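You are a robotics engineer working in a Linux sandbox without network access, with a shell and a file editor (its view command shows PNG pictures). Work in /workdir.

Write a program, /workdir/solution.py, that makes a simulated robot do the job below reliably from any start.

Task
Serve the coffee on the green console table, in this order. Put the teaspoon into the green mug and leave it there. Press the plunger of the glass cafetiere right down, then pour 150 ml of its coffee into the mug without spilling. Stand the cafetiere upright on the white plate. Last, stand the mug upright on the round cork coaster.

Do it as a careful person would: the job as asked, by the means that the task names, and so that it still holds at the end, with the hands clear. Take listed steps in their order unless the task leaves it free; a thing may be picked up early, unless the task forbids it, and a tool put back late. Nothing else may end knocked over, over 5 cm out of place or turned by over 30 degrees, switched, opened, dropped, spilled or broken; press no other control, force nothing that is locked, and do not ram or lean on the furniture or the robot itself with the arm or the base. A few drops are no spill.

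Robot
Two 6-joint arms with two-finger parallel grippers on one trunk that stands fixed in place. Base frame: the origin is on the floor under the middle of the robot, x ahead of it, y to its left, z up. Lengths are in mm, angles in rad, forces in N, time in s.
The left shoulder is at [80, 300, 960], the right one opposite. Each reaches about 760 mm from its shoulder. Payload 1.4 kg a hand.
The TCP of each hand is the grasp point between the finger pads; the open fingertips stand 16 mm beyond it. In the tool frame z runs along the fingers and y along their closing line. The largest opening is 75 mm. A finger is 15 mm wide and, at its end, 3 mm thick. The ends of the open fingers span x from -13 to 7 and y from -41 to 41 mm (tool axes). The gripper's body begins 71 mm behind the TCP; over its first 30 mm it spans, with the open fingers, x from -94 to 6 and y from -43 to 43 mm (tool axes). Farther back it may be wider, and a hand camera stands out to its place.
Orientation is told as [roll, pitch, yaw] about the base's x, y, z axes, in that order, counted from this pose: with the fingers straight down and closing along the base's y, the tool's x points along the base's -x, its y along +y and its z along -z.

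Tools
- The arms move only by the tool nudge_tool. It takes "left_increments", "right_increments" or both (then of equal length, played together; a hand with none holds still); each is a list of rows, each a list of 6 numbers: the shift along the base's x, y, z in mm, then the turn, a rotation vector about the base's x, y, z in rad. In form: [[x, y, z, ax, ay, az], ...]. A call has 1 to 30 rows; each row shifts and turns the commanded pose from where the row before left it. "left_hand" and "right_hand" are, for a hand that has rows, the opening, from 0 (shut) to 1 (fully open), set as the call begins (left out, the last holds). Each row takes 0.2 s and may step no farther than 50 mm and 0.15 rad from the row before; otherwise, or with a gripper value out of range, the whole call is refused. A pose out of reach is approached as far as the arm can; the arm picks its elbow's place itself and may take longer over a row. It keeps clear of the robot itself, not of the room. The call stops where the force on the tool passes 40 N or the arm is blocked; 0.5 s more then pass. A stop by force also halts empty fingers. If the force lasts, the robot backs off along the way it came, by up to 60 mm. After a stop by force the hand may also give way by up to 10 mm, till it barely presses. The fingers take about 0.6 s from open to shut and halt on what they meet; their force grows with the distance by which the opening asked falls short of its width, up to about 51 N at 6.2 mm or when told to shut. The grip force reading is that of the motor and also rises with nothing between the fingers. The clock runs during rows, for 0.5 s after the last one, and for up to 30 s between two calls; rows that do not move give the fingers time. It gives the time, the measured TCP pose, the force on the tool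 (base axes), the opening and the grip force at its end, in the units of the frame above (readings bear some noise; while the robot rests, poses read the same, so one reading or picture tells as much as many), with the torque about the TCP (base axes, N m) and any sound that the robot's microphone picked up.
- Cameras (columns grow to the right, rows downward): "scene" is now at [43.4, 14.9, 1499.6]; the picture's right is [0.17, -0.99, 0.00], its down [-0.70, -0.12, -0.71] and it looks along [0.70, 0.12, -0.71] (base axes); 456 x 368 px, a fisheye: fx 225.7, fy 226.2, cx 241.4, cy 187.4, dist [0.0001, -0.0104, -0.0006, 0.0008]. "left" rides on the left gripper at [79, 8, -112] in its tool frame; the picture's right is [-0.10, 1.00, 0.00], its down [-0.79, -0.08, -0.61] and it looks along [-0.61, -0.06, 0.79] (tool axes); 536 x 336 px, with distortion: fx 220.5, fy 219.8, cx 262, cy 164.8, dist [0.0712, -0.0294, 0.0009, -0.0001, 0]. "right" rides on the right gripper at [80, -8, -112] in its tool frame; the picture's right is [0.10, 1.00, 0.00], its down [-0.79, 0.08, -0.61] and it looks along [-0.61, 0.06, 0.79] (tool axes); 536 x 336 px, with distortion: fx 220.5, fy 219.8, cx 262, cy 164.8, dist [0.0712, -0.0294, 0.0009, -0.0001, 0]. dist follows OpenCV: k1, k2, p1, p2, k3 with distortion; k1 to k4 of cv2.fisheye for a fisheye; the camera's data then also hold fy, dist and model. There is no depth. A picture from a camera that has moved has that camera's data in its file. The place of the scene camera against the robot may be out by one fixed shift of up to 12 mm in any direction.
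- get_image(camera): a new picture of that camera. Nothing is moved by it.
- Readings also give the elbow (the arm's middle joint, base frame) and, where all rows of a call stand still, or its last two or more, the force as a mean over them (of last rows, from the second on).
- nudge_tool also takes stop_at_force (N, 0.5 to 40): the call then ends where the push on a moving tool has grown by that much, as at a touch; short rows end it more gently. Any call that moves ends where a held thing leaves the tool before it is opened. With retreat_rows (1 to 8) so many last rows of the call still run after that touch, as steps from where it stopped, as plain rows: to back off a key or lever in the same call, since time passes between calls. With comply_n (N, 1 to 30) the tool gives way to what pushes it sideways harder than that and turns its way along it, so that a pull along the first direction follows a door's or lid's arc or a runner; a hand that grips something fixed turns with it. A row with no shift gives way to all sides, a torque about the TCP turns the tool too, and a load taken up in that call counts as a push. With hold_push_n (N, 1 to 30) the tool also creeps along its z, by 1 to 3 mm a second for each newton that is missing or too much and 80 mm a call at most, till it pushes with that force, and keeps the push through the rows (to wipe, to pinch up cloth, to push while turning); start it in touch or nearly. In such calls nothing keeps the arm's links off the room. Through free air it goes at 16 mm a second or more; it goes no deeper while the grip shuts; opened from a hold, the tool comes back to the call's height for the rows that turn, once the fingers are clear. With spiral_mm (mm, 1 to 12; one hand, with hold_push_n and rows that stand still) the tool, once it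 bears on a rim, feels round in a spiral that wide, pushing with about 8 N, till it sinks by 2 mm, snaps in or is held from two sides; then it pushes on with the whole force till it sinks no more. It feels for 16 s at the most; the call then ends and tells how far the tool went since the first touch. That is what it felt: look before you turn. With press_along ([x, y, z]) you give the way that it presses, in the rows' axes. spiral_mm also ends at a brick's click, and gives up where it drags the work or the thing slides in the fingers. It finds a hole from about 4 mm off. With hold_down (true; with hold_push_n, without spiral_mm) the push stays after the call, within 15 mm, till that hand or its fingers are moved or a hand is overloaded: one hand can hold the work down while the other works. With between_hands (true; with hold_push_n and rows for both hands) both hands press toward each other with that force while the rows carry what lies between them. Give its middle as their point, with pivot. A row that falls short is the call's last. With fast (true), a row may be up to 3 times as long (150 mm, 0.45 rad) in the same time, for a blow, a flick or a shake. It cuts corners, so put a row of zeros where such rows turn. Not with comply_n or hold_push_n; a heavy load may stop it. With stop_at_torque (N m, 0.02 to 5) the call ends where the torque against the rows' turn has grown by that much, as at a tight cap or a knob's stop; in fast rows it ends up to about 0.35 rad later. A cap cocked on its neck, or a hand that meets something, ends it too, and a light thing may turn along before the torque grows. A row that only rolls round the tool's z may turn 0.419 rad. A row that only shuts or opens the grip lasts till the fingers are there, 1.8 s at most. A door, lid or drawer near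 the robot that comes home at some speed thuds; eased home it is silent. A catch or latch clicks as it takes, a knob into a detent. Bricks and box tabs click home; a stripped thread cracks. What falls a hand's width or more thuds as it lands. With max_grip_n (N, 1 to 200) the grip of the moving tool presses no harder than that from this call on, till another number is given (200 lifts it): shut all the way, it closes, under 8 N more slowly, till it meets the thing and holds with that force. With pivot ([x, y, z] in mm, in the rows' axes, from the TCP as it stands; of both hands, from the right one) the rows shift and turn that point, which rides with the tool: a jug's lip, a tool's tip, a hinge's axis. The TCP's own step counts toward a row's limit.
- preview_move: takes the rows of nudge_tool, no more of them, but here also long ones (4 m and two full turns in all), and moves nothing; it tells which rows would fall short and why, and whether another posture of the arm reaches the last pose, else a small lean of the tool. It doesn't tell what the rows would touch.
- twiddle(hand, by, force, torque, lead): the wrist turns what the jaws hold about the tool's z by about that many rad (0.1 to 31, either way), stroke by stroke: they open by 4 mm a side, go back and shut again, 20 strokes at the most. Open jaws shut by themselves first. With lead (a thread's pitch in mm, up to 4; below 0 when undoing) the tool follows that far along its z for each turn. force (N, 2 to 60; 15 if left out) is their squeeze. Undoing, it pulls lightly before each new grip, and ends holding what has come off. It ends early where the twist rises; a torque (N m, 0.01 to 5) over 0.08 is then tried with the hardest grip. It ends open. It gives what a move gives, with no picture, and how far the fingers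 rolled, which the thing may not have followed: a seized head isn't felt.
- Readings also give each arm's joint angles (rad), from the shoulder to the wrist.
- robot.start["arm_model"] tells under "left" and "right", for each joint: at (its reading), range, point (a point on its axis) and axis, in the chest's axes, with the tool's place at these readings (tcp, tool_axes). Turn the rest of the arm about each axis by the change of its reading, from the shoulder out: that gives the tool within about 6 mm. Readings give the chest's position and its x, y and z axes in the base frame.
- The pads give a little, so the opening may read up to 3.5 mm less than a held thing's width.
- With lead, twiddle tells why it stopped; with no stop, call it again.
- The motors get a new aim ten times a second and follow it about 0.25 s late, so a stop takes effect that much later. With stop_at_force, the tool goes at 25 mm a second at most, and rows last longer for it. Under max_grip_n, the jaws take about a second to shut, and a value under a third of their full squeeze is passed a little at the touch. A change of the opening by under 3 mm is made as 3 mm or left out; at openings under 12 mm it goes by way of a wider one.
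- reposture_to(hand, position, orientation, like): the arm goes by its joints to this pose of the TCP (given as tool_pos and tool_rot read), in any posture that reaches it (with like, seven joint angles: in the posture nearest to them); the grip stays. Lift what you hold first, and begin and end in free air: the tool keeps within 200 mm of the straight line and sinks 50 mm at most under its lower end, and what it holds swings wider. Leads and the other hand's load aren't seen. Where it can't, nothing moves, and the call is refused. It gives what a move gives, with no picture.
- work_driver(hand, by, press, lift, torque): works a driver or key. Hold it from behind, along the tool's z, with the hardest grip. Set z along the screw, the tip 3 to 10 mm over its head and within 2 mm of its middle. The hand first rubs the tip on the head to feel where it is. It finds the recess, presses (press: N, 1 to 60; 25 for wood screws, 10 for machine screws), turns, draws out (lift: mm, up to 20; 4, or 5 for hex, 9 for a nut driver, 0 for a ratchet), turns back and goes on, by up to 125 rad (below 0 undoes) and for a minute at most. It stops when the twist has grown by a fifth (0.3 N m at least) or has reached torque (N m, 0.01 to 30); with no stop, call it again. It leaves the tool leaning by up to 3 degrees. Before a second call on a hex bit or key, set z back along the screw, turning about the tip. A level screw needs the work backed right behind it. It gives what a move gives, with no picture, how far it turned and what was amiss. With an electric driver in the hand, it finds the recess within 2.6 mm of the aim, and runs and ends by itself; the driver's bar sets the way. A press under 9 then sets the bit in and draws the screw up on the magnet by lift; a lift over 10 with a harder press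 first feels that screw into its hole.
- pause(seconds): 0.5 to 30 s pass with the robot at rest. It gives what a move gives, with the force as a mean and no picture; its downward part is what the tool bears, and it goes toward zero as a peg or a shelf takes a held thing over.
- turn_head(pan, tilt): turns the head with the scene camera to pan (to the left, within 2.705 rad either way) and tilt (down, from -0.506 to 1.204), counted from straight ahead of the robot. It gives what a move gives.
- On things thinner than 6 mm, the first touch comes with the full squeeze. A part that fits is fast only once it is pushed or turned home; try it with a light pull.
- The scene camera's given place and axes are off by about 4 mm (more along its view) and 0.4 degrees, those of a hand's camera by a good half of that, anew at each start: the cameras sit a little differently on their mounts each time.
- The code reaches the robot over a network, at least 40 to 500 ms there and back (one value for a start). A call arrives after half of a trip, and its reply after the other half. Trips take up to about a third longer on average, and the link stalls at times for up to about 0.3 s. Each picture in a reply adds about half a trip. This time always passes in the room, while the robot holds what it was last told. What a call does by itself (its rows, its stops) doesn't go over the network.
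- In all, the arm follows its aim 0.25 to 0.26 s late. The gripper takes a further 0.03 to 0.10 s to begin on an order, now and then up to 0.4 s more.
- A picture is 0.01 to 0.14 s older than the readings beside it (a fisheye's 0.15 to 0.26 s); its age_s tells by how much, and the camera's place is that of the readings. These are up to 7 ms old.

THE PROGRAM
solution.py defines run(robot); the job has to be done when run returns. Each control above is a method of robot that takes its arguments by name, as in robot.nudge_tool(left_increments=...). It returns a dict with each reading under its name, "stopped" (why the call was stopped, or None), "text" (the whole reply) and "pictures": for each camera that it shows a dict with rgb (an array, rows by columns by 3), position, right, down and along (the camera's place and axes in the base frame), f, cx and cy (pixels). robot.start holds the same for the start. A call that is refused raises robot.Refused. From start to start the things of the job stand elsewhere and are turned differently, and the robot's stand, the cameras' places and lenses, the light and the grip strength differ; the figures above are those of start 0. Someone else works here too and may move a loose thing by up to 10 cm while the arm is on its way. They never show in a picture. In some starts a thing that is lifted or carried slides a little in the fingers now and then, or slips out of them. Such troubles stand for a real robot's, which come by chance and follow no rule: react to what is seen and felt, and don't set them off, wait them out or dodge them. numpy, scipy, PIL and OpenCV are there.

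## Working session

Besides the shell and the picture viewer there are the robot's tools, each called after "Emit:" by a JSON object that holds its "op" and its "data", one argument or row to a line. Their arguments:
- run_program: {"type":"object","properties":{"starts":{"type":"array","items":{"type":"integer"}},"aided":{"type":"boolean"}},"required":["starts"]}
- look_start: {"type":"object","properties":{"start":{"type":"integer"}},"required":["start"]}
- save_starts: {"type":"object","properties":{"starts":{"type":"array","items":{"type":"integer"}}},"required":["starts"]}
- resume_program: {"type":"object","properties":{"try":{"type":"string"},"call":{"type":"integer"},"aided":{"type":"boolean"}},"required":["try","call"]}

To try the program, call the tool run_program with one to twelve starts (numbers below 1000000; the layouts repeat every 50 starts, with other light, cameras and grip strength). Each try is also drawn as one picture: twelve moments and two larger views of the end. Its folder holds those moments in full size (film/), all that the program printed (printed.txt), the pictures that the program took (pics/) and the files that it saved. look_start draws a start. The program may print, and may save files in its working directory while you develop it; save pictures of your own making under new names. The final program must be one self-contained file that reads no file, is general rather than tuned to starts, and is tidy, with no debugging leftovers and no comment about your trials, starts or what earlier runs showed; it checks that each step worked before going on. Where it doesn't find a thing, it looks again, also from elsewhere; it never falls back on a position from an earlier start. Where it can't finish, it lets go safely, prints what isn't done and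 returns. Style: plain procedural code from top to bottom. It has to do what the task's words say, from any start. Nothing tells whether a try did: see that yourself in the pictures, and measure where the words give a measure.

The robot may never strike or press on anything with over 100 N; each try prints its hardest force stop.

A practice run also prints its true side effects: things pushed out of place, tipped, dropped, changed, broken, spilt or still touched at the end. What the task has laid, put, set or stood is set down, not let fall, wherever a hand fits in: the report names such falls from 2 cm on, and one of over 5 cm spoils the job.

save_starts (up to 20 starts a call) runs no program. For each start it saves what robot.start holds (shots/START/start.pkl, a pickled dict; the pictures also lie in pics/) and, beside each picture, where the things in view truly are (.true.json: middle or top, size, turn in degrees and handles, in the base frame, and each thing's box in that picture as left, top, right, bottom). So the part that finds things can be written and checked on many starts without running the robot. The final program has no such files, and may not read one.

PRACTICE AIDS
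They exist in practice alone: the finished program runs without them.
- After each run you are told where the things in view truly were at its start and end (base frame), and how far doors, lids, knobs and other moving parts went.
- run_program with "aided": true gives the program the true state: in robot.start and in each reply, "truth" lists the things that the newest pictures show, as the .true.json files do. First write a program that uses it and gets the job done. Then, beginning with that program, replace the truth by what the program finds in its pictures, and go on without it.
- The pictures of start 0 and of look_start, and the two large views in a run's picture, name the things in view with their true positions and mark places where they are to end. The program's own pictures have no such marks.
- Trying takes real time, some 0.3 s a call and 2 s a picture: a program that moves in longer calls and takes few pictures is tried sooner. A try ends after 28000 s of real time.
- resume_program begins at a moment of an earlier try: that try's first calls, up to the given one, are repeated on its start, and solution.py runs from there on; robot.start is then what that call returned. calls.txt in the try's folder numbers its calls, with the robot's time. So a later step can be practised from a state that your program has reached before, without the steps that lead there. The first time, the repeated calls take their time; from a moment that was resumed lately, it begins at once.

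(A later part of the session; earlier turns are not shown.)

```bash
cd /workdir && cat src/p1.py src/p3.py
```

```text
"""Serve coffee: spoon into the mug, press the plunger, pour 150 ml, cafetiere onto the plate, mug onto the coaster.

Lengths are in mm and angles in rad. A pose is a pair (position, rotation matrix) in the base frame.
"""
from itertools import product, takewhile
from types import SimpleNamespace

import cv2
import numpy as np
from scipy.ndimage import grey_opening, map_coordinates
from scipy.sparse.csgraph import dijkstra
from scipy.spatial.transform import Rotation

DEG = np.pi / 180
EX, EY, UP = np.eye(3)
TABLE = 912.0
SIDE = {"left": 1.0, "right": -1.0}


# ---------------------------------------------------------------- geometry

def length(v):
    return np.linalg.norm(v, axis=-1)


def unit(v):
    return v / (length(v)[..., None] + 1e-9)


def ramp(x, zero, one):
    return np.clip((x - zero) / (one - zero), 0, 1)


def wrap(angle):
    return (angle + np.pi) % (2 * np.pi) - np.pi


def by_cost(plans):
    """Plans (cost, ...), the cheapest first."""
    return sorted(plans, key=lambda plan: plan[0])


def cheapest(plans):
    """The cheapest of some plans (cost, what); (inf, None) if none has a finite cost."""
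    return by_cost([(np.inf, None), *plans])[0]


def toward(angle):
    """Level unit vectors with these bearings."""
    return np.stack([np.cos(angle), np.sin(angle), np.zeros_like(angle)], -1)


def bearing(v):
    return np.arctan2(v[..., 1], v[..., 0])


def spin(vector):
    """Rotation matrix of a rotation vector."""
    return cv2.Rodrigues(np.asarray(vector, float))[0]


def turn_between(a, b):
    return Rotation.from_matrix(b @ a.T).as_rotvec()


def yawed(points, angle):
    """Points turned about the vertical; the angles broadcast against them."""
    c, s = np.cos(angle), np.sin(angle)
    x, y, z = np.moveaxis(points, -1, 0)
    return np.stack(np.broadcast_arrays(c * x - s * y, s * x + c * y, z), -1)


def aim(heading, pitch, roll=0.0):
    """Tool axes for fingers that point along a bearing, pitched down from level; unrolled, the camera is below."""
    return spin(UP * heading) @ spin(EY * (np.pi / 2 + pitch)) @ spin(UP * roll)


def compose(a, b):
    return a[0] + a[1] @ b[0], a[1] @ b[1]


def inverse(a):
    return -a[0] @ a[1], a[1].T


def shifted(pose, shift):
    return pose[0] + shift, pose[1]


def between_poses(a, b, share):
    return a[0] + (b[0] - a[0]) * share, spin(turn_between(a[1], b[1]) * share) @ a[1]


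def line(a, b, step=30.0, turn=0.12):
    """Poses on the straight way from a (left out) to b."""
    n = int(max(1, np.ceil(length(b[0] - a[0]) / step), np.ceil(length(turn_between(a[1], b[1])) / turn)))
    return [between_poses(a, b, share) for share in np.arange(1, n + 1) / n]


# ---------------------------------------------------------------- the arms

UPPER_ARM, FOREARM, WRIST_LINK, ELBOW_BEND = 264.0, 252.3, 74.0, 0.2401
WRIST_TO_TCP = np.array([44.0, 0.0, 166.3])
JOINT_LOW = np.array([-1.7, -1.4, 0.75, -1.5, -1.5, -2.0])
JOINT_HIGH = np.array([1.7, 1.6, 2.9, 1.5, 1.5, 2.0])
LEEWAY = np.array([0.1, 0.1, 0.35, 0.03, 0.03, 0.05])         # of the commands beyond that range
STIFFNESS = np.array([80.0, 80.0, 80.0, 10.0, 10.0, 10.0])      # N m per rad
FRICTION = np.array([0.25, 0.45, 0.55, 0.5, 0.4, 0.35]) * DEG    # by how much a moving joint trails,
LOAD_FRICTION = 0.04                                             # and its share of what a load bends it


def shoulder(hand):
    return np.array([60.0, 300.0 * SIDE[hand], 960.0])


def skeleton(hand, q):
    """A point on each joint's axis, the axes, and the tool pose."""
    ahead, across = toward(q[0]), toward(q[0] + np.pi / 2)
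    slopes = np.array([q[1], q[1] + q[2] - ELBOW_BEND, q[1] + q[2] + q[3]])
    links = np.outer(np.sin(slopes), ahead) + np.outer(np.cos(slopes), UP)
    points = shoulder(hand) + np.cumsum([0 * UP, 20 * ahead, UPPER_ARM * links[0], FOREARM * links[1],
                                         WRIST_LINK * links[2], 0 * UP], 0)
    wrist = spin(UP * q[0]) @ spin(EY * slopes[2])
    tool = wrist @ spin(EX * q[4]) @ spin(UP * q[5])
    axes = np.array([UP, across, across, across, wrist[:, 0], tool[:, 2]])
    return points, axes, (points[5] + tool @ WRIST_TO_TCP, tool)


def tool_pose(hand, q):
    return skeleton(hand, q)[2]


def joints_for(hand, pose):
    """Joint angles for a tool pose; out of reach, the elbow comes out straight, which is beyond its range."""
    wrist = pose[0] - pose[1] @ WRIST_TO_TCP - shoulder(hand)
    swing = bearing(wrist)
    m = spin(-UP * swing) @ pose[1]
    slope = np.arctan2(m[0, 2], m[2, 2]) % (2 * np.pi)
    out = np.hypot(wrist[0], wrist[1]) - 20 - WRIST_LINK * np.sin(slope)
    up = wrist[2] - WRIST_LINK * np.cos(slope)
    bend = np.arccos(np.clip((out ** 2 + up ** 2 - UPPER_ARM ** 2 - FOREARM ** 2) / (2 * UPPER_ARM * FOREARM), -1, 1))
    lift = np.arctan2(out, up) - np.arctan2(FOREARM * np.sin(bend), UPPER_ARM + FOREARM * np.cos(bend))
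    return np.array([swing, lift, bend + ELBOW_BEND, slope - lift - bend - ELBOW_BEND,
                     -np.arcsin(np.clip(m[1, 2], -1, 1)), np.arctan2(m[1, 0], m[1, 1])])


def joint_margin(q):
    return min(np.min(q - JOINT_LOW), np.min(JOINT_HIGH - q))


def read_pose(reading, hand):
    rotation = Rotation.from_euler("xyz", reading[hand + "_tool_rot"]).as_matrix() @ np.diag([-1.0, 1.0, -1.0])
    return np.array(reading[hand + "_tool_pos"], float), rotation


def sag(hand, q, weight, centre):
    """How far the command must lead each joint to bear a weight (N) at a point of the tool frame."""
    points, axes, (tcp, tool) = skeleton(hand, q)
    return weight * np.cross(axes, tcp + tool @ centre - points)[:, 2] / 1000 / STIFFNESS


def hand_balls(gap):
    """Balls (x, y, z, radius) in the tool frame that cover the fingers, the gripper and its camera."""
    finger = [(1, 2, 11, 5), (-1, 4, -2, 8), (-5, 7, -18, 12), (-8, 12, -38, 15), (-12, 16, -56, 19),
              (-28, 7, -22, 10), (-44, 10, -42, 15), (-50, 14, -58, 18), (-78, 10, -60, 15)]
    fingers = [(x, side * (gap / 2 + y), z, r) for side in (-1, 1) for x, y, z, r in finger]
    body = [(x, y, -86, 22) for x in (-14, -44, -74) for y in (-28, 0, 28)]
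    return np.array(fingers + body + [(-44, 0, -125, 34), (20, 0, -125, 14), (50, 0, -125, 12), (84, 0, -124, 19)])


def arm_balls(hand, q, gap):
    """Balls (x, y, z, radius) in the base frame that cover an arm, from the fingertips to the shoulder."""
    points, axes, (tcp, tool) = skeleton(hand, q)
    balls = hand_balls(gap)
    balls[:, :3] = tcp + balls[:, :3] @ tool.T
    slope = q[1] + q[2] + np.pi / 2
    crook = points[2] - 60 * (toward(q[0]) * np.sin(slope) + UP * np.cos(slope))
    links = [(points[4] - 60 * axes[4], points[4], 3, 40), (points[4], points[3], 3, 42),
             (points[3], crook, 7, 42), (crook, points[2], 2, 55), (points[2], points[1], 6, 45)]
    return np.vstack([balls] + [np.c_[np.linspace(a, b, n), np.full(n, r)] for a, b, n, r in links])


# ---------------------------------------------------------------- moving
# The joints are soft and read with an offset, so each command is the wanted pose plus leads for the offsets, the
# friction, the load, and a trim that is learnt from where the arm comes to rest.

NO_BALLS = np.zeros((0, 4))


def true_pose(s, hand):
    return tool_pose(hand, true_joints(s, hand))


def finger_gap(s, hand):
    return s.reading[hand + "_finger_gap"]


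def follow(s, hand, poses, weights=None, **options):
    """Lead the tool through poses, bearing the given weight at each. Gives the reason if the arm was stopped."""
    arm, rows, anchor = s.arm[hand], [], true_joints(s, hand)
    for pose, weight in zip(poses, [arm.weight] * len(poses) if weights is None else weights):
        q = joints_for(hand, pose)
        moves = np.abs(q - anchor) > 0.12 * DEG
        arm.way, anchor = np.where(moves, np.sign(q - anchor), arm.way), np.where(moves, q, anchor)
        lead = sag(hand, q, weight, arm.centre)
        q = q - s.x[SLOT[hand]] + arm.trim + lead + (FRICTION + LOAD_FRICTION * np.abs(lead)) * arm.way
        for command in line(arm.command, tool_pose(hand, np.clip(q, JOINT_LOW - LEEWAY, JOINT_HIGH + LEEWAY)), 49, 0.149):
            rows.append(np.r_[command[0] - arm.command[0], turn_between(arm.command[1], command[1])].tolist())
            arm.command = command
        arm.goal, arm.weight = pose, weight
    for first in range(0, len(rows), 30):
        s.reading = s.robot.nudge_tool(**{hand + "_increments": rows[first:first + 30]}, **options)
        if s.reading["stopped"]:
            arm.command, arm.goal = read_pose(s.reading, hand), true_pose(s, hand)
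            arm.trim, arm.way = np.zeros(6), np.zeros(6)
            return s.reading["stopped"]
    return None


def slide(s, hand, goal, step=20.0, turn=0.1, **options):
    """Move the tool straight to a pose."""
    return follow(s, hand, line(s.arm[hand].goal, goal, step, turn), **options)


def give(hand, pose, load):
    """By how many mm the command must lead a pose to bear a load. Beyond about 90, a call ends as blocked."""
    q = joints_for(hand, pose)
    return length(tool_pose(hand, q + sag(hand, q, *load))[0] - pose[0])


def pose_error(s, hand):
    """How far the tool is from its goal: mm, with a degree counting as two."""
    now, goal = true_pose(s, hand), s.arm[hand].goal
    return max(length(now[0] - goal[0]), 2 * length(turn_between(now[1], goal[1])) / DEG)


def learn_trim(s, hand):
    """Learn from where the tool has come to rest, free of contact: first its load's weight, then the trim."""
    arm, q = s.arm[hand], true_joints(s, hand)
    miss = joints_for(hand, arm.goal) - q
    miss -= np.where(miss * arm.way < 0, np.clip(miss, -FRICTION, FRICTION), 0)     # turning back mends this much
    if arm.weight > 0:
        per_newton = sag(hand, q, 1.0, arm.centre) * np.sqrt(STIFFNESS)
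        extra = np.clip(0.8 * per_newton @ (miss * np.sqrt(STIFFNESS)) / (per_newton @ per_newton), -1.5, 1.5)
        arm.weight, miss = arm.weight + extra, miss - sag(hand, q, extra, arm.centre)
    arm.trim = arm.trim + 0.7 * np.clip(miss, -0.05, 0.05)


def settle(s, hand, tolerance=2.5, tries=3):
    """Trim the command until the tool, free of contact, rests at its goal."""
    arm = s.arm[hand]
    for _ in range(tries):
        if pose_error(s, hand) < tolerance:
            break
        learn_trim(s, hand)
        follow(s, hand, [arm.goal])


def set_fingers(s, hand, gap):
    """Open the fingers to a gap in mm, or shut them with 0, and give the gap that they reach."""
    s.reading = s.robot.nudge_tool(**{hand + "_increments": [[0.0] * 6] * 3, hand + "_hand": gap / 75.0})
    return finger_gap(s, hand)


def cylinders(name, spot, knob=KNOB_UP):
    """Upright cylinders (x, y, radius, top, bottom) that cover a thing standing at a spot (x, y, yaw)."""
    parts = {"mug": [(0, 43, 100, 0), (55, 10, 92, 22), (74, 10, 88, 30)], "plate": [(0, 100, 20, 0)],
             "pot": [(0, 52, 192, 0), (0, 58, 20, 0), (0, 13, knob + 12, 0), (62, 9, 144, 24), (78, 9, 144, 30),
                     (93, 9, 142, 34)], "coaster": [(0, 50, 6, 0)],
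             "spoon": [(0, 22, 12, 0), (-42, 16, 15, 0), (-73, 16, 8, 0), (-104, 16, 4, 0)]}[name]
    return [(*(spot[:2] + out * toward(spot[2])[:2]), radius, TABLE + top, TABLE + bottom)
            for out, radius, top, bottom in parts]


def obstacles(s, ignore=(), spots=None):
    """Cylinders for the robot's trunk, the clutter and the things, of which some may be taken to stand at other spots."""
    found = [(0.0, 0.0, 110.0, 1600.0, 0.0), *s.clutter]
    for name in sorted(s.known - set(ignore)):
        spot = (spots or {}).get(name, s.x[SLOT[name]])
        found += cylinders(name, spot, s.knob)
        if name == "mug" and s.lean is not None:
            found.append((*(spot[:2] + 40 * toward(spot[2] + s.lean)[:2]), 20.0, TABLE + 140, TABLE + 90))
    return np.array(found)


def room_beside(name, spot, lift, solids):
    """The least gap between a thing, lifted so far at a spot, and the solids that it does not pass over."""
    own = np.array(cylinders(name, spot))[:, None]
    gaps = length(own[..., :2] - solids[:, :2]) - own[..., 2] - solids[:, 2]
    return np.min(np.where(own[..., 4] + lift > solids[:, 3] + 3, 500, gaps))


def room_around(balls, solids):
    """The least distance from balls to upright cylinders."""
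    sideways = length(balls[:, None, :2] - solids[:, :2]) - solids[:, 2]
    above = balls[:, None, 2] - solids[:, 3]
    distance = np.hypot(np.maximum(sideways, 0), np.maximum(above, 0)) + np.minimum(np.maximum(sideways, above), 0)
    return np.min(distance - balls[:, 3:])


def room_between(a, b):
    return np.min(length(a[:, None, :3] - b[:, :3]) - a[:, 3:] - b[:, 3])


def other_hand(hand):
    return "right" if hand == "left" else "left"


def balls_now(s, hand):
    return arm_balls(hand, true_joints(s, hand), finger_gap(s, hand))


def clearance(hand, q, solids, other, gap, carried=NO_BALLS):
    """The least room between an arm, with what it carries, and the table, the solids and the other arm."""
    tcp, tool = tool_pose(hand, q)
    balls = np.vstack([arm_balls(hand, q, gap), np.c_[tcp + carried[:, :3] @ tool.T, carried[:, 3]]])
    over_table = balls[(balls[:, 0] + balls[:, 3] > 300) & (balls[:, 3] > 10)]      # the fingertips may touch it
    return min(room_around(balls, solids), room_between(balls, other),
               np.min(over_table[:, 2] - over_table[:, 3] - TABLE, initial=500))


def rows_between(a, b):
    """How many rows it takes to go from one set of joint angles to another."""
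    change = np.abs(b - a)
    return np.maximum(change[..., :3].sum(-1) / 0.09, change[..., 3:].sum(-1) / 0.14)


def stopovers(hand, start, goal):
    """Joint angles for poses that are raised and drawn in from the ends of a way, and for others strewn along it."""
    chance, poses = np.random.default_rng(0), []
    for pose, (back, rise) in product((start, goal), ((0, 60), (60, 30), (0, 130), (50, 130), (130, 60), (130, 180))):
        poses.append(shifted(pose, back * unit((shoulder(hand) - pose[0]) * [1, 1, 0]) + rise * UP))
    for share in np.clip(np.linspace(-0.2, 1.2, 90), 0, 1):
        point, axes = between_poses(start, goal, share)
        shift, turn = chance.uniform([-170, -110, 10], [10, 110, 230]), chance.normal(0, 0.35, 3)
        poses.append((point + shift, spin(turn) @ axes))
    return [np.clip(joints_for(hand, pose), JOINT_LOW + 0.05, JOINT_HIGH - 0.05) for pose in poses]


def shortest_way(ends, stops, clear):
    """The joint angles, row by row, of the shortest clear way between two ends by any of these stops; None if none is."""
    nodes, legs = np.array(ends + [q for q in stops if clear(q)]), {}
    rows = np.ceil(rows_between(nodes[:, None], nodes) + 1e-6).astype(int)
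    costs = rows + 2.0
    while True:
        onward, a, way = dijkstra(costs, indices=1, return_predecessors=True)[1], 0, []
        if onward[0] < 0:
            return None
        while a != 1:
            b = onward[a]
            if (a, b) not in legs:
                halves = np.linspace(nodes[a], nodes[b], 2 * rows[a, b] + 1)
                if not all(clear(q) for q in halves[1:-1]):
                    costs[a, b] = costs[b, a] = np.inf
                    break
                legs[a, b] = list(halves[2::2])
            a, way = b, way + legs[a, b]
        else:
            return way


def travel(s, hand, goal, gap=None):
    """Go to a pose through free air, with all the room that can be had. Gives the reason if it did not get there."""
    solids, other, carried = obstacles(s), balls_now(s, other_hand(hand)), s.arm[hand].balls
    start, width = true_pose(s, hand), max(finger_gap(s, hand), gap or 0)
    nearest = min(start[0][0], goal[0][0], s.front + 30) - 20 if len(carried) else 150       # what is carried stays over the table
    ends = [joints_for(hand, pose) for pose in (start, goal)]
    at_ends = np.array([clearance(hand, q, solids, other, width, carried) for q in ends])
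    for ample in (25, 12) if len(carried) else (45, 25, 12):
        def clear(q):
            wanted = min(ample, *(at_ends - 5 + ample / 8 * rows_between(q, np.array(ends))))
            return tool_pose(hand, q)[0][0] > nearest and clearance(hand, q, solids, other, width, carried) > wanted

        way = shortest_way(ends, stopovers(hand, start, goal), clear)
        if way:
            s.arm[hand].trim, opening = np.zeros(6), {} if gap is None else {hand + "_hand": gap / 75.0}
            return follow(s, hand, [tool_pose(hand, q) for q in way], **opening)
    return "no clear way"


def rest_pose(hand):
    """Out of the scene camera's way, with the hand's camera facing the table."""
    return np.array([310.0, 410.0 * SIDE[hand], 1100.0]), aim(-25 * DEG * SIDE[hand], 38 * DEG)


def peering_pose(hand):
    """Another place from which the hand's camera sees the table."""
    return np.array([320.0, 270.0 * SIDE[hand], 1170.0]), aim(-12 * DEG * SIDE[hand], 40 * DEG)


RESTING_ARM = {hand: arm_balls(hand, joints_for(hand, rest_pose(hand)), 0) for hand in SIDE}
```

```bash
cd /workdir && cat src/p2.py
```

```text
# ---------------------------------------------------------------- outlines of the things
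# A thing's frame has its origin on the table; x points to the handle of the mug or the cafetiere, and along the
# spoon to the tip of its bowl. An outline is a table with a row for each edge point: place, tangent, the side from
# which it can be seen, distance from that place to the silhouette, the shade inside, and whether yaw leaves it alone.

GREEN, WHITE, CORK, STEEL, BLACK, DARK, WOOD, LIGHT = range(8)
KNOB_UP, KNOB_DOWN = 327.0, 209.0
BODY = {"mug": (43.0, 100.0), "pot": (47.0, 185.0)}     # radius and height of what hides other things
MUG_WALL = np.array([(40.5, 9), (42, 30), (42.3, 60), (43, 98)])
MUG_HANDLE = [(48, 86), (60, 85), (72, 78), (77, 62), (75, 45), (65, 32), (48, 28)]
POT_HANDLE = [(55, 137), (80, 138), (90, 134), (95, 122), (95, 55), (92, 45), (84, 39), (55, 30)]
SPOON_STEM = np.array([(-116, 1.5, 4.5), (-92, 2, 4.5), (-68, 6, 3.5), (-48, 11, 2.8), (-30, 13, 2.5)])


def resample(points, n):
    points = np.array(points, float)
    along = np.r_[0, np.cumsum(length(np.diff(points, axis=0)))]
    return np.stack([np.interp(np.linspace(0, along[-1], n), along, column) for column in points.T], 1)


def upright(profile):
    """Points (x, z) of a profile as points of the plane y = 0."""
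    return np.outer(profile[:, 0], EX) + np.outer(profile[:, 1], UP)


def edge(points, shade, radius=0.0, facing=0.0, is_round=False, tangent=None):
    """Outline rows for a curve that runs anticlockwise round its shade, as the viewer sees it."""
    rows = np.zeros((len(points), 12))
    rows[:, :3], rows[:, 6:9], rows[:, 9], rows[:, 10], rows[:, 11] = points, facing, radius, shade, is_round
    rows[:, 3:6] = unit(np.gradient(points, axis=0)) if tangent is None else tangent
    return rows


def tube(points, shade, radius, **kind):
    tangent = unit(np.gradient(points, axis=0))
    return np.vstack([edge(points, shade, radius, tangent=side * tangent, **kind) for side in (1, -1)])


def circle(radius, height, shade, n, outward=0.0, sense=1):
    """A level circle, seen from outside (outward 1), from across the middle (-1) or from anywhere (0)."""
    spokes = toward(np.arange(n) * 2 * np.pi / n)
    return edge(radius * spokes + height * UP, shade, facing=outward * spokes, is_round=True,
                tangent=sense * np.cross(UP, spokes))


def knob_outline(height, n=8):
    angles = np.arange(n) * 2 * np.pi / n
    return np.vstack([edge(np.tile(height * UP, (n, 1)), BLACK, 12.0, is_round=True,
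                           tangent=np.outer(np.cos(angles), UP) + np.outer(np.sin(angles), across))
                      for across in (EX, EY)])


def rim_outline(n):
    return np.vstack([circle(40.3, 99.7, GREEN, n, 1, -1), circle(40, 98, LIGHT, n, -1)])


def mug_outline():
    wall = resample(MUG_WALL, 10)
    return np.vstack([tube(wall[:, 1:] * UP, GREEN, wall[:, 0], is_round=True), circle(36.5, 1, GREEN, 16, 1),
                      rim_outline(32), tube(upright(resample(MUG_HANDLE, 12)), GREEN, 5.0)])


def pot_outline(knob):
    heights = np.outer([35, 44, 53, 62], UP)
    parts = [knob_outline(knob), circle(49, 178, STEEL, 16, -1), tube(upright(resample(POT_HANDLE, 22)), DARK, 5.7),
             tube(np.outer([168, 174, 180], UP), STEEL, 49.0, is_round=True), tube(heights, BLACK, 43.0, is_round=True)]
    for middle in np.arange(4) * np.pi / 2:         # the coffee shows between the four steel straps
        spokes = toward(middle + np.linspace(-30, 30, 5) * DEG)
        parts.append(edge(47 * spokes + 29 * UP, BLACK, facing=spokes, is_round=True))
        for side in (-1, 1):
            spoke = toward(middle + side * 37.5 * DEG)
            parts.append(edge(48 * spoke + heights, BLACK, facing=spoke, tangent=side * UP))
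    return np.vstack(parts)


def spoon_outline():
    stem = resample(SPOON_STEM, 12)
    bowl = toward(np.linspace(-145, 145, 13) * DEG) * [21, 14, 0] + 8 * UP
    end = edge(np.array([(-118, 2, 1.5), (-118, 0, 1.5), (-118, -2, 1.5)]), STEEL)
    return np.vstack([tube(upright(stem), STEEL, stem[:, 2]), edge(bowl, STEEL, is_round=True), end])


def outline(s, name):
    if name == "pot":
        return pot_outline(s.knob)
    return {"mug": mug_outline, "spoon": spoon_outline, "plate": lambda: circle(99, 19, WHITE, 40),
            "coaster": lambda: circle(50, 3, CORK, 28)}[name]()


def behind_cylinder(points, eye, radius, height):
    """Whether an upright cylinder at the origin stands between points and the eye."""
    ray = eye - points
    t = np.clip(-np.sum(points[..., :2] * ray[..., :2], -1) / np.sum(ray[..., :2] ** 2, -1), 0, 1)
    nearest = points + t[..., None] * ray
    depth = np.sqrt(np.maximum(radius ** 2 - np.sum(nearest[..., :2] ** 2, -1), 0))
    return (t > 0) & (depth > 0) & (nearest[..., 2] - depth * ray[..., 2] / length(ray[..., :2]) < height)


def silhouette(rows, eye, name):
    """Edge points of an outline as seen from the eye (in the thing's frame), their outward normals, and which show."""
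    sight = eye - rows[:, :3]
    tangent, radius = rows[:, 3:6], rows[:, 9:10]
    square = sight - tangent * np.sum(sight * tangent, -1, keepdims=True)
    near = np.clip(radius / length(square)[..., None], 0, 0.95)
    normal = unit(np.cross(tangent, sight)) * np.sqrt(1 - near ** 2) + unit(square) * near
    points = rows[:, :3] + radius * normal
    shows = np.sum(unit(sight) * rows[:, 6:9], -1) >= 0.25 * length(rows[:, 6:9])
    if name in BODY:
        sticks_out = length(rows[:, :2]) > BODY[name][0] + 4
        shows &= ~(sticks_out & behind_cylinder(points, eye, *BODY[name]))
    return points, normal, shows


# ---------------------------------------------------------------- pictures
# One Kalman filter holds what is uncertain: the joints' offsets, the cameras' mounts and the places of the things.

SLOT = {"left": slice(0, 6), "right": slice(6, 12), "left camera": slice(12, 18), "right camera": slice(18, 24),
        "scene camera": slice(24, 30), "mug": slice(30, 33), "pot": slice(33, 36), "spoon": slice(36, 39),
        "plate": slice(39, 42), "coaster": slice(42, 45)}
THINGS = ("mug", "pot", "plate", "coaster", "spoon")
SPREAD = np.r_[[2 * DEG] * 12, ([1.5] * 3 + [0.2 * DEG] * 3) * 2, [7.0] * 3, [0.3 * DEG] * 3,
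               [6.0, 6.0, 8 * DEG] * 5]
DRIFT = np.r_[[0.2 * DEG] * 12, [0.0] * 12, [0.5] * 3, [0.0] * 3, [0.4, 0.4, 0.5 * DEG] * 5]     # from picture to picture
ENOUGH_SUPPORT = {"mug": 0.3, "pot": 0.17, "plate": 0.4, "coaster": 0.25, "spoon": 0.3}
ENOUGH_EVIDENCE = {"mug": 10.0, "pot": 12.0, "plate": 10.0, "coaster": 10.0, "spoon": 17.0}


def forget(s, name):
    """Make a part of the estimate as uncertain as it was at first."""
    s.cov[SLOT[name], :] = s.cov[:, SLOT[name]] = 0
    doubt(s, name, SPREAD[SLOT[name]])


def doubt(s, name, spread):
    """Add to the uncertainty of a part of the estimate."""
    s.cov = s.cov.copy()
    s.cov[SLOT[name], SLOT[name]] += np.diag(np.square(spread))


def place(s, name):
    return np.r_[s.x[SLOT[name]][:2], s.base[name]]


def yaw(s, name):
    return wrap(s.x[SLOT[name]][2])


def true_joints(s, hand):
    return joints_for(hand, read_pose(s.reading, hand)) + s.x[SLOT[hand]]


def camera_as_read(picture):
    return np.array(picture["position"], float), np.array([picture[k] for k in ("right", "down", "along")], float).T


def camera_pose(view, x):
    mount = x[SLOT[view.name + " camera"]]
    if view.name == "scene":
        return view.mount[0] + mount[:3], spin(mount[3:]) @ view.mount[1]
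    tool = tool_pose(view.name, view.joints + x[SLOT[view.name]])
    return compose(tool, (view.mount[0] + mount[:3], spin(mount[3:]) @ view.mount[1]))


def project(view, camera, points):
    """Pixels of points; those that the lens cannot show land far outside the picture."""
    x, y, z = np.moveaxis((points - camera[0]) @ camera[1], -1, 0)
    lens, k, r = view.picture, view.picture["dist"], np.hypot(x, y) + 1e-9
    angle = np.arctan2(r, z)
    if lens["model"] == "fisheye":
        scale = angle * np.polyval([k[3], k[2], k[1], k[0], 1], angle ** 2) / r
    else:
        t = np.tan(np.minimum(angle, 1.45))
        scale = t * np.polyval([k[4], k[1], k[0], 1], np.minimum(t * t, 2.4)) / r
    return np.stack([lens["cx"] + lens["f"] * x * scale, lens["cy"] + lens["fy"] * y * scale], -1)


def shade_maps(rgb):
    """How much each pixel looks like each shade, after balancing the picture on its bright grey parts."""
    image = cv2.GaussianBlur(np.float32(rgb), (0, 0), 0.7)
    pixels = image[::4, ::4].reshape(-1, 3)
    grey = pixels[(pixels.max(1) < 1.6 * pixels.min(1)) & (pixels.max(1) < 245) & (pixels.min(1) > 70)]
    white = np.median(grey[grey[:, 1] >= np.median(grey[:, 1])], 0) if len(grey) > 200 else [162, 150, 142]
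    r, g, b = np.moveaxis(image / np.float32(white), -1, 0)
    red, yellow, bright = (r - g) / (r + g + 0.07), (g - b) / (g + b + 0.07), np.maximum(r, g)
    green = ramp(yellow - red, 0.08, 0.36)
    return np.stack([green, ramp(b, 0.35, 1.2), ramp(g, 0.38, 0.58) * ramp(yellow, 0.04, 0.12) * ramp(red, 0.0, 0.06),
                     ramp(red, 0.23, 0.05) * ramp(bright, 0.1, 0.3) * (1 - green), ramp(bright, 0.7, 0.15) * (1 - green),
                     ramp(bright, 0.9, 0.3) * ramp(red, 0.25, 0.08) * (1 - green), ramp(red, 0.12, 0.19),
                     np.log(bright + 0.03)])


def robot_mask(s, view):
    """The pixels that the robot itself covers."""
    camera, mask = camera_pose(view, s.x), np.zeros(view.picture["rgb"].shape[:2], np.uint8)
    ring = toward(np.arange(10) * np.pi / 5)
    for hand in SIDE:
        gap, shapes = s.reading[hand + "_finger_gap"], []
        if hand == view.name:
            shapes.append(np.array(list(product((8, -94), (-45, 45), (-70, -100)))))
            finger = np.array([(7, 0, 16), (7, 3, 16), (-5, 3, 16), (7, 7, -8), (7, 0, -70), (7, 12, -30),
                               (-60, 0, -40), (-60, 14, -40), (7, 12, -70)]) + gap / 2 * EY
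            root = np.array([(7, 12, -30), (7, 32, -58), (7, 32, -72), (7, 0, -72), (-50, 20, -50)]) + gap / 2 * EY
            shapes += [part * [1, side, 1] for part in (finger, root) for side in (-1, 1)]
            outlines = [project(view, view.mount, shape) for shape in shapes]
        else:
            balls = arm_balls(hand, true_joints(s, hand), gap)
            outlines = []
            for ball in balls[unit(balls[:, :3] - camera[0]) @ camera[1][:, 2] > 0.3]:
                sight = unit(ball[:3] - camera[0])
                across = unit(np.cross(sight, camera[1][:, 0]))
                outlines.append(project(view, camera, ball[:3] + (ball[3] + 6) * ring @ [across, np.cross(sight, across), sight]))
        for points in outlines:
            cv2.fillConvexPoly(mask, cv2.convexHull(np.int32(np.round(points))), 1)
    return cv2.dilate(mask, np.ones((7, 7), np.uint8)) > 0


def make_view(s, name, picture):
    view = SimpleNamespace(name=name, picture=picture, mount=camera_as_read(picture), shades=shade_maps(picture["rgb"]))
    if name != "scene":
        view.joints = joints_for(name, compose(view.mount, inverse(s.mount[name])))
        view.mount = s.mount[name]
    view.shades[:, robot_mask(s, view)] = np.nan
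    return view


def sample(view, shade, pixels):
    """Shade values at pixels; NaN outside the picture and on the robot."""
    where = np.broadcast_arrays(shade, pixels[..., 1], pixels[..., 0])
    return map_coordinates(view.shades, where, order=1, cval=np.nan)


def hidden_by_others(s, name, points, eye):
    hidden = np.zeros(points.shape[:-1], bool)
    for other in BODY:
        if other != name and other in s.known:
            hidden |= behind_cylinder(points - place(s, other), eye - place(s, other), *BODY[other])
    return hidden


def contrasts(s, view, name, rows, spots):
    """For each spot (x, y, yaw) and outline row: the shade inside less that outside; NaN where it cannot be seen."""
    camera = camera_pose(view, s.x)
    origin, angle = np.c_[spots[:, :2], np.full(len(spots), s.base[name])][:, None], spots[:, 2:]
    points, normal, shows = silhouette(rows, yawed(camera[0] - origin, -angle), name)
    points, normal = origin + yawed(points, angle), yawed(normal, angle)
    step = np.clip(length(points - camera[0]) / 160, 2.5, 5.0)[..., None]
    depth = np.where(rows[:, 9:10] > 0, np.minimum(step, rows[:, 9:10]), step)
    inside, outside = (sample(view, rows[:, 10], project(view, camera, points + d * normal)) for d in (-depth, step))
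    return np.where(shows & ~hidden_by_others(s, name, points, camera[0]), inside - outside, np.nan)


def scores(s, views, name, rows, spots):
    """The evidence for a thing at each spot: edges that show count for it, edges that are missing against it."""
    parts = np.array_split(spots, 1 + len(spots) // 2000)
    return sum(np.concatenate([np.nansum(contrasts(s, view, name, rows, part) - 0.15, 1) for part in parts])
               for view in views)


def support(s, views, name, spot):
    """The mean contrast of a thing's outline at a spot; it is low as well where little of it can be seen."""
    rows = outline(s, name)
    found = np.hstack([contrasts(s, view, name, rows, spot[None]) for view in views])
    return np.nansum(found) / max(np.isfinite(found).sum(), 0.25 * len(rows))


def search(s, views, name, middle, reach):
    """The best spot (x, y, yaw) for a thing within reach (along x and y) of a place."""
    rows = outline(s, name)
    xs, ys = (middle[i] + np.arange(-reach[i], reach[i] + 1, 5.0) for i in (0, 1))
    spots = np.array(list(product(xs, ys, [0.0])))
    if len(s.clutter):
        spots = spots[spots[:, 0] < np.maximum(np.interp(spots[:, 1], s.clutter[:, 1], s.clutter[:, 0]) - 45, xs[0] + 1)]
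    spots = spots[np.argsort(-scores(s, views, name, rows[rows[:, 11] > 0][::2], spots))[:60]]
    if not rows[:, 11].all():
        spots = (spots[:, None] + np.outer(np.arange(-180, 180, 5) * DEG, UP)).reshape(-1, 3)
    best = spots[np.argmax(scores(s, views, name, rows, spots))]
    spots = best + np.array(list(product([-2.0, 0, 2], [-2.0, 0, 2], np.arange(-4, 5, 2) * DEG)))
    return spots[np.argmax(scores(s, views, name, rows, spots))]


def find_edges(view, shade, pixels, normal, reach):
    """How far along its normal each edge point finds the sharpest fall of its shade, and how sharp that is."""
    offsets = np.arange(-reach - 2, reach + 2.01, 0.5)
    profile = sample(view, shade[:, None], pixels[:, None] + offsets[:, None] * normal[:, None])
    fall, offsets = np.nan_to_num(profile[:, :-6] - profile[:, 6:]), offsets[3:-3]
    best = np.argmax((fall * (1 - 0.3 * (offsets / (reach + 1)) ** 2))[:, 1:-1], 1) + 1
    before, peak, after = (fall[np.arange(len(best)), best + i] for i in (-1, 0, 1))
    between = np.clip((after - before) / np.maximum(2 * peak - before - after, 1e-3), -1, 1)
    return offsets[best] + 0.25 * between, np.clip(peak, 0, 1)


def expected_edges(s, view, outlines, layout, step):
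    """Shades, pixels and normals of the outlines' edge points, the pixels' slopes along step, and whose they are.

    layout(step) gives the pose of the camera and the poses of the things; step counts in standard deviations.
    """
    (eye, _), poses = layout(step)
    tables = []
    for (name, rows), (origin, axes) in zip(outlines.items(), poses):
        points, normal, shows = silhouette(rows, (eye - origin) @ axes, name)
        shows &= ~hidden_by_others(s, name, origin + points @ axes.T, eye)
        tables.append(np.c_[points, points + 0.2 * normal, points + 0.2 * rows[:, 3:6], rows[:, 10]][shows])

    def pixels_at(step, first=0):
        camera, poses = layout(step)
        return project(view, camera, np.vstack([origin + table[:, first:first + 3] @ axes.T
                                                for table, (origin, axes) in zip(tables, poses)]))

    pixels = pixels_at(step)
    normal = unit(pixels_at(step, 6) - pixels)[:, ::-1] * [1, -1]
    normal *= np.sign(np.sum((pixels_at(step, 3) - pixels) * normal, 1))[:, None]
    slopes = np.stack([(pixels_at(step + 0.01 * way) - pixels) * 100 for way in np.eye(len(step))], -1)
    owner = np.repeat(np.arange(len(tables)), [len(table) for table in tables])
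    return np.vstack(tables)[:, 9], pixels, normal, slopes, owner


def rough_fit(view, shade, pixels, normal, slopes):
    """Search the ways in which the estimate moves the picture most; gives the best step, in standard deviations."""
    inside = np.isfinite(sample(view, shade, pixels))
    if inside.sum() < 10:
        return np.zeros(slopes.shape[-1])
    _, size, ways = np.linalg.svd(slopes[inside].reshape(-1, slopes.shape[-1]), full_matrices=False)
    size, ways, chance = size[:7] / np.sqrt(inside.sum()), ways[:7], np.random.default_rng(0)
    slopes, tries = slopes @ ways.T, int(np.clip(np.prod(np.maximum(size, 1)) * 8, 60, 4000))
    steps = 1.3 * chance.normal(size=(tries, len(size)))
    for scatter in (5.0, 3.0, 2.0, 1.0, 0.0):
        moved = pixels + np.einsum("nij,kj->kni", slopes, steps)
        contrast = sample(view, shade, moved - 2.5 * normal) - sample(view, shade, moved + 2.5 * normal)
        best = steps[np.argsort(0.3 * length(steps) ** 2 - np.nansum(contrast, 1))[:tries // 40]]
        steps = np.vstack([best] + [best + chance.normal(size=best.shape) * np.minimum(0.7, 0.6 * scatter / size)
                                    for _ in range(24)])
    return best[0] @ ways


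def fit(s, view, outlines, layout, n, swell=0.7):
    """The step of n numbers that lays the outlines on a picture, its covariance, and the mean strength of the edges.

    Besides, each outline as a whole may seem shifted by about a pixel, and swollen by so many pixels.
    """
    step = rough_fit(view, *expected_edges(s, view, outlines, layout, np.zeros(n))[:4])
    step = np.r_[step, np.zeros(3 * len(outlines))]
    for reach in (6, 4, 3, 2, 2):
        shade, pixels, normal, slopes, owner = expected_edges(s, view, outlines, layout, step[:n])
        miss, strength = find_edges(view, shade, pixels, normal, reach)
        slopes = np.einsum("ni,nij->nj", normal, slopes)
        miss = miss + slopes @ step[:n]
        slack = np.c_[normal, np.ones(len(normal))] * [0.9, 0.9, swell]
        slopes = np.hstack([slopes] + [slack * (owner == i)[:, None] for i in range(len(outlines))])
        for _ in range(5):
            weight = 0.5 * strength ** 2 / (1 + ((miss - slopes @ step) / (0.4 * reach + 0.4)) ** 2) ** 2
            information = slopes.T @ (slopes * weight[:, None]) + np.eye(len(step))
            step = np.linalg.solve(information, slopes.T @ (weight * miss))
    return step[:n], np.linalg.inv(information)[:n, :n], strength.sum() / max(len(strength), 1)


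def refine(s, view, names):
    """Update the estimate with what a picture shows of these things."""
    if not names:
        return
    drift = DRIFT.copy()
    for hand in SIDE:
        drift[SLOT[hand]] *= hand == view.name
    root = np.linalg.cholesky(s.cov + np.diag(drift ** 2 + 1e-12))

    def layout(step):
        x = s.x + root @ step
        return camera_pose(view, x), [(np.r_[x[SLOT[name]][:2], s.base[name]], spin(UP * x[SLOT[name]][2])) for name in names]

    step, cov, _ = fit(s, view, {name: outline(s, name) for name in names}, layout, len(s.x))
    s.x, s.cov = s.x + root @ step, root @ cov @ root.T


def find_part(s, view, name, rows, pose, spread, swell=0.7):
    """The shift (of about this spread) that lays a part of a thing in this pose on a picture, and its edges' strength."""
    camera = camera_pose(view, s.x)
    step, _, strength = fit(s, view, {name: rows}, lambda step: (camera, [shifted(pose, spread * step)]), 3, swell)
    return spread * step, strength
```

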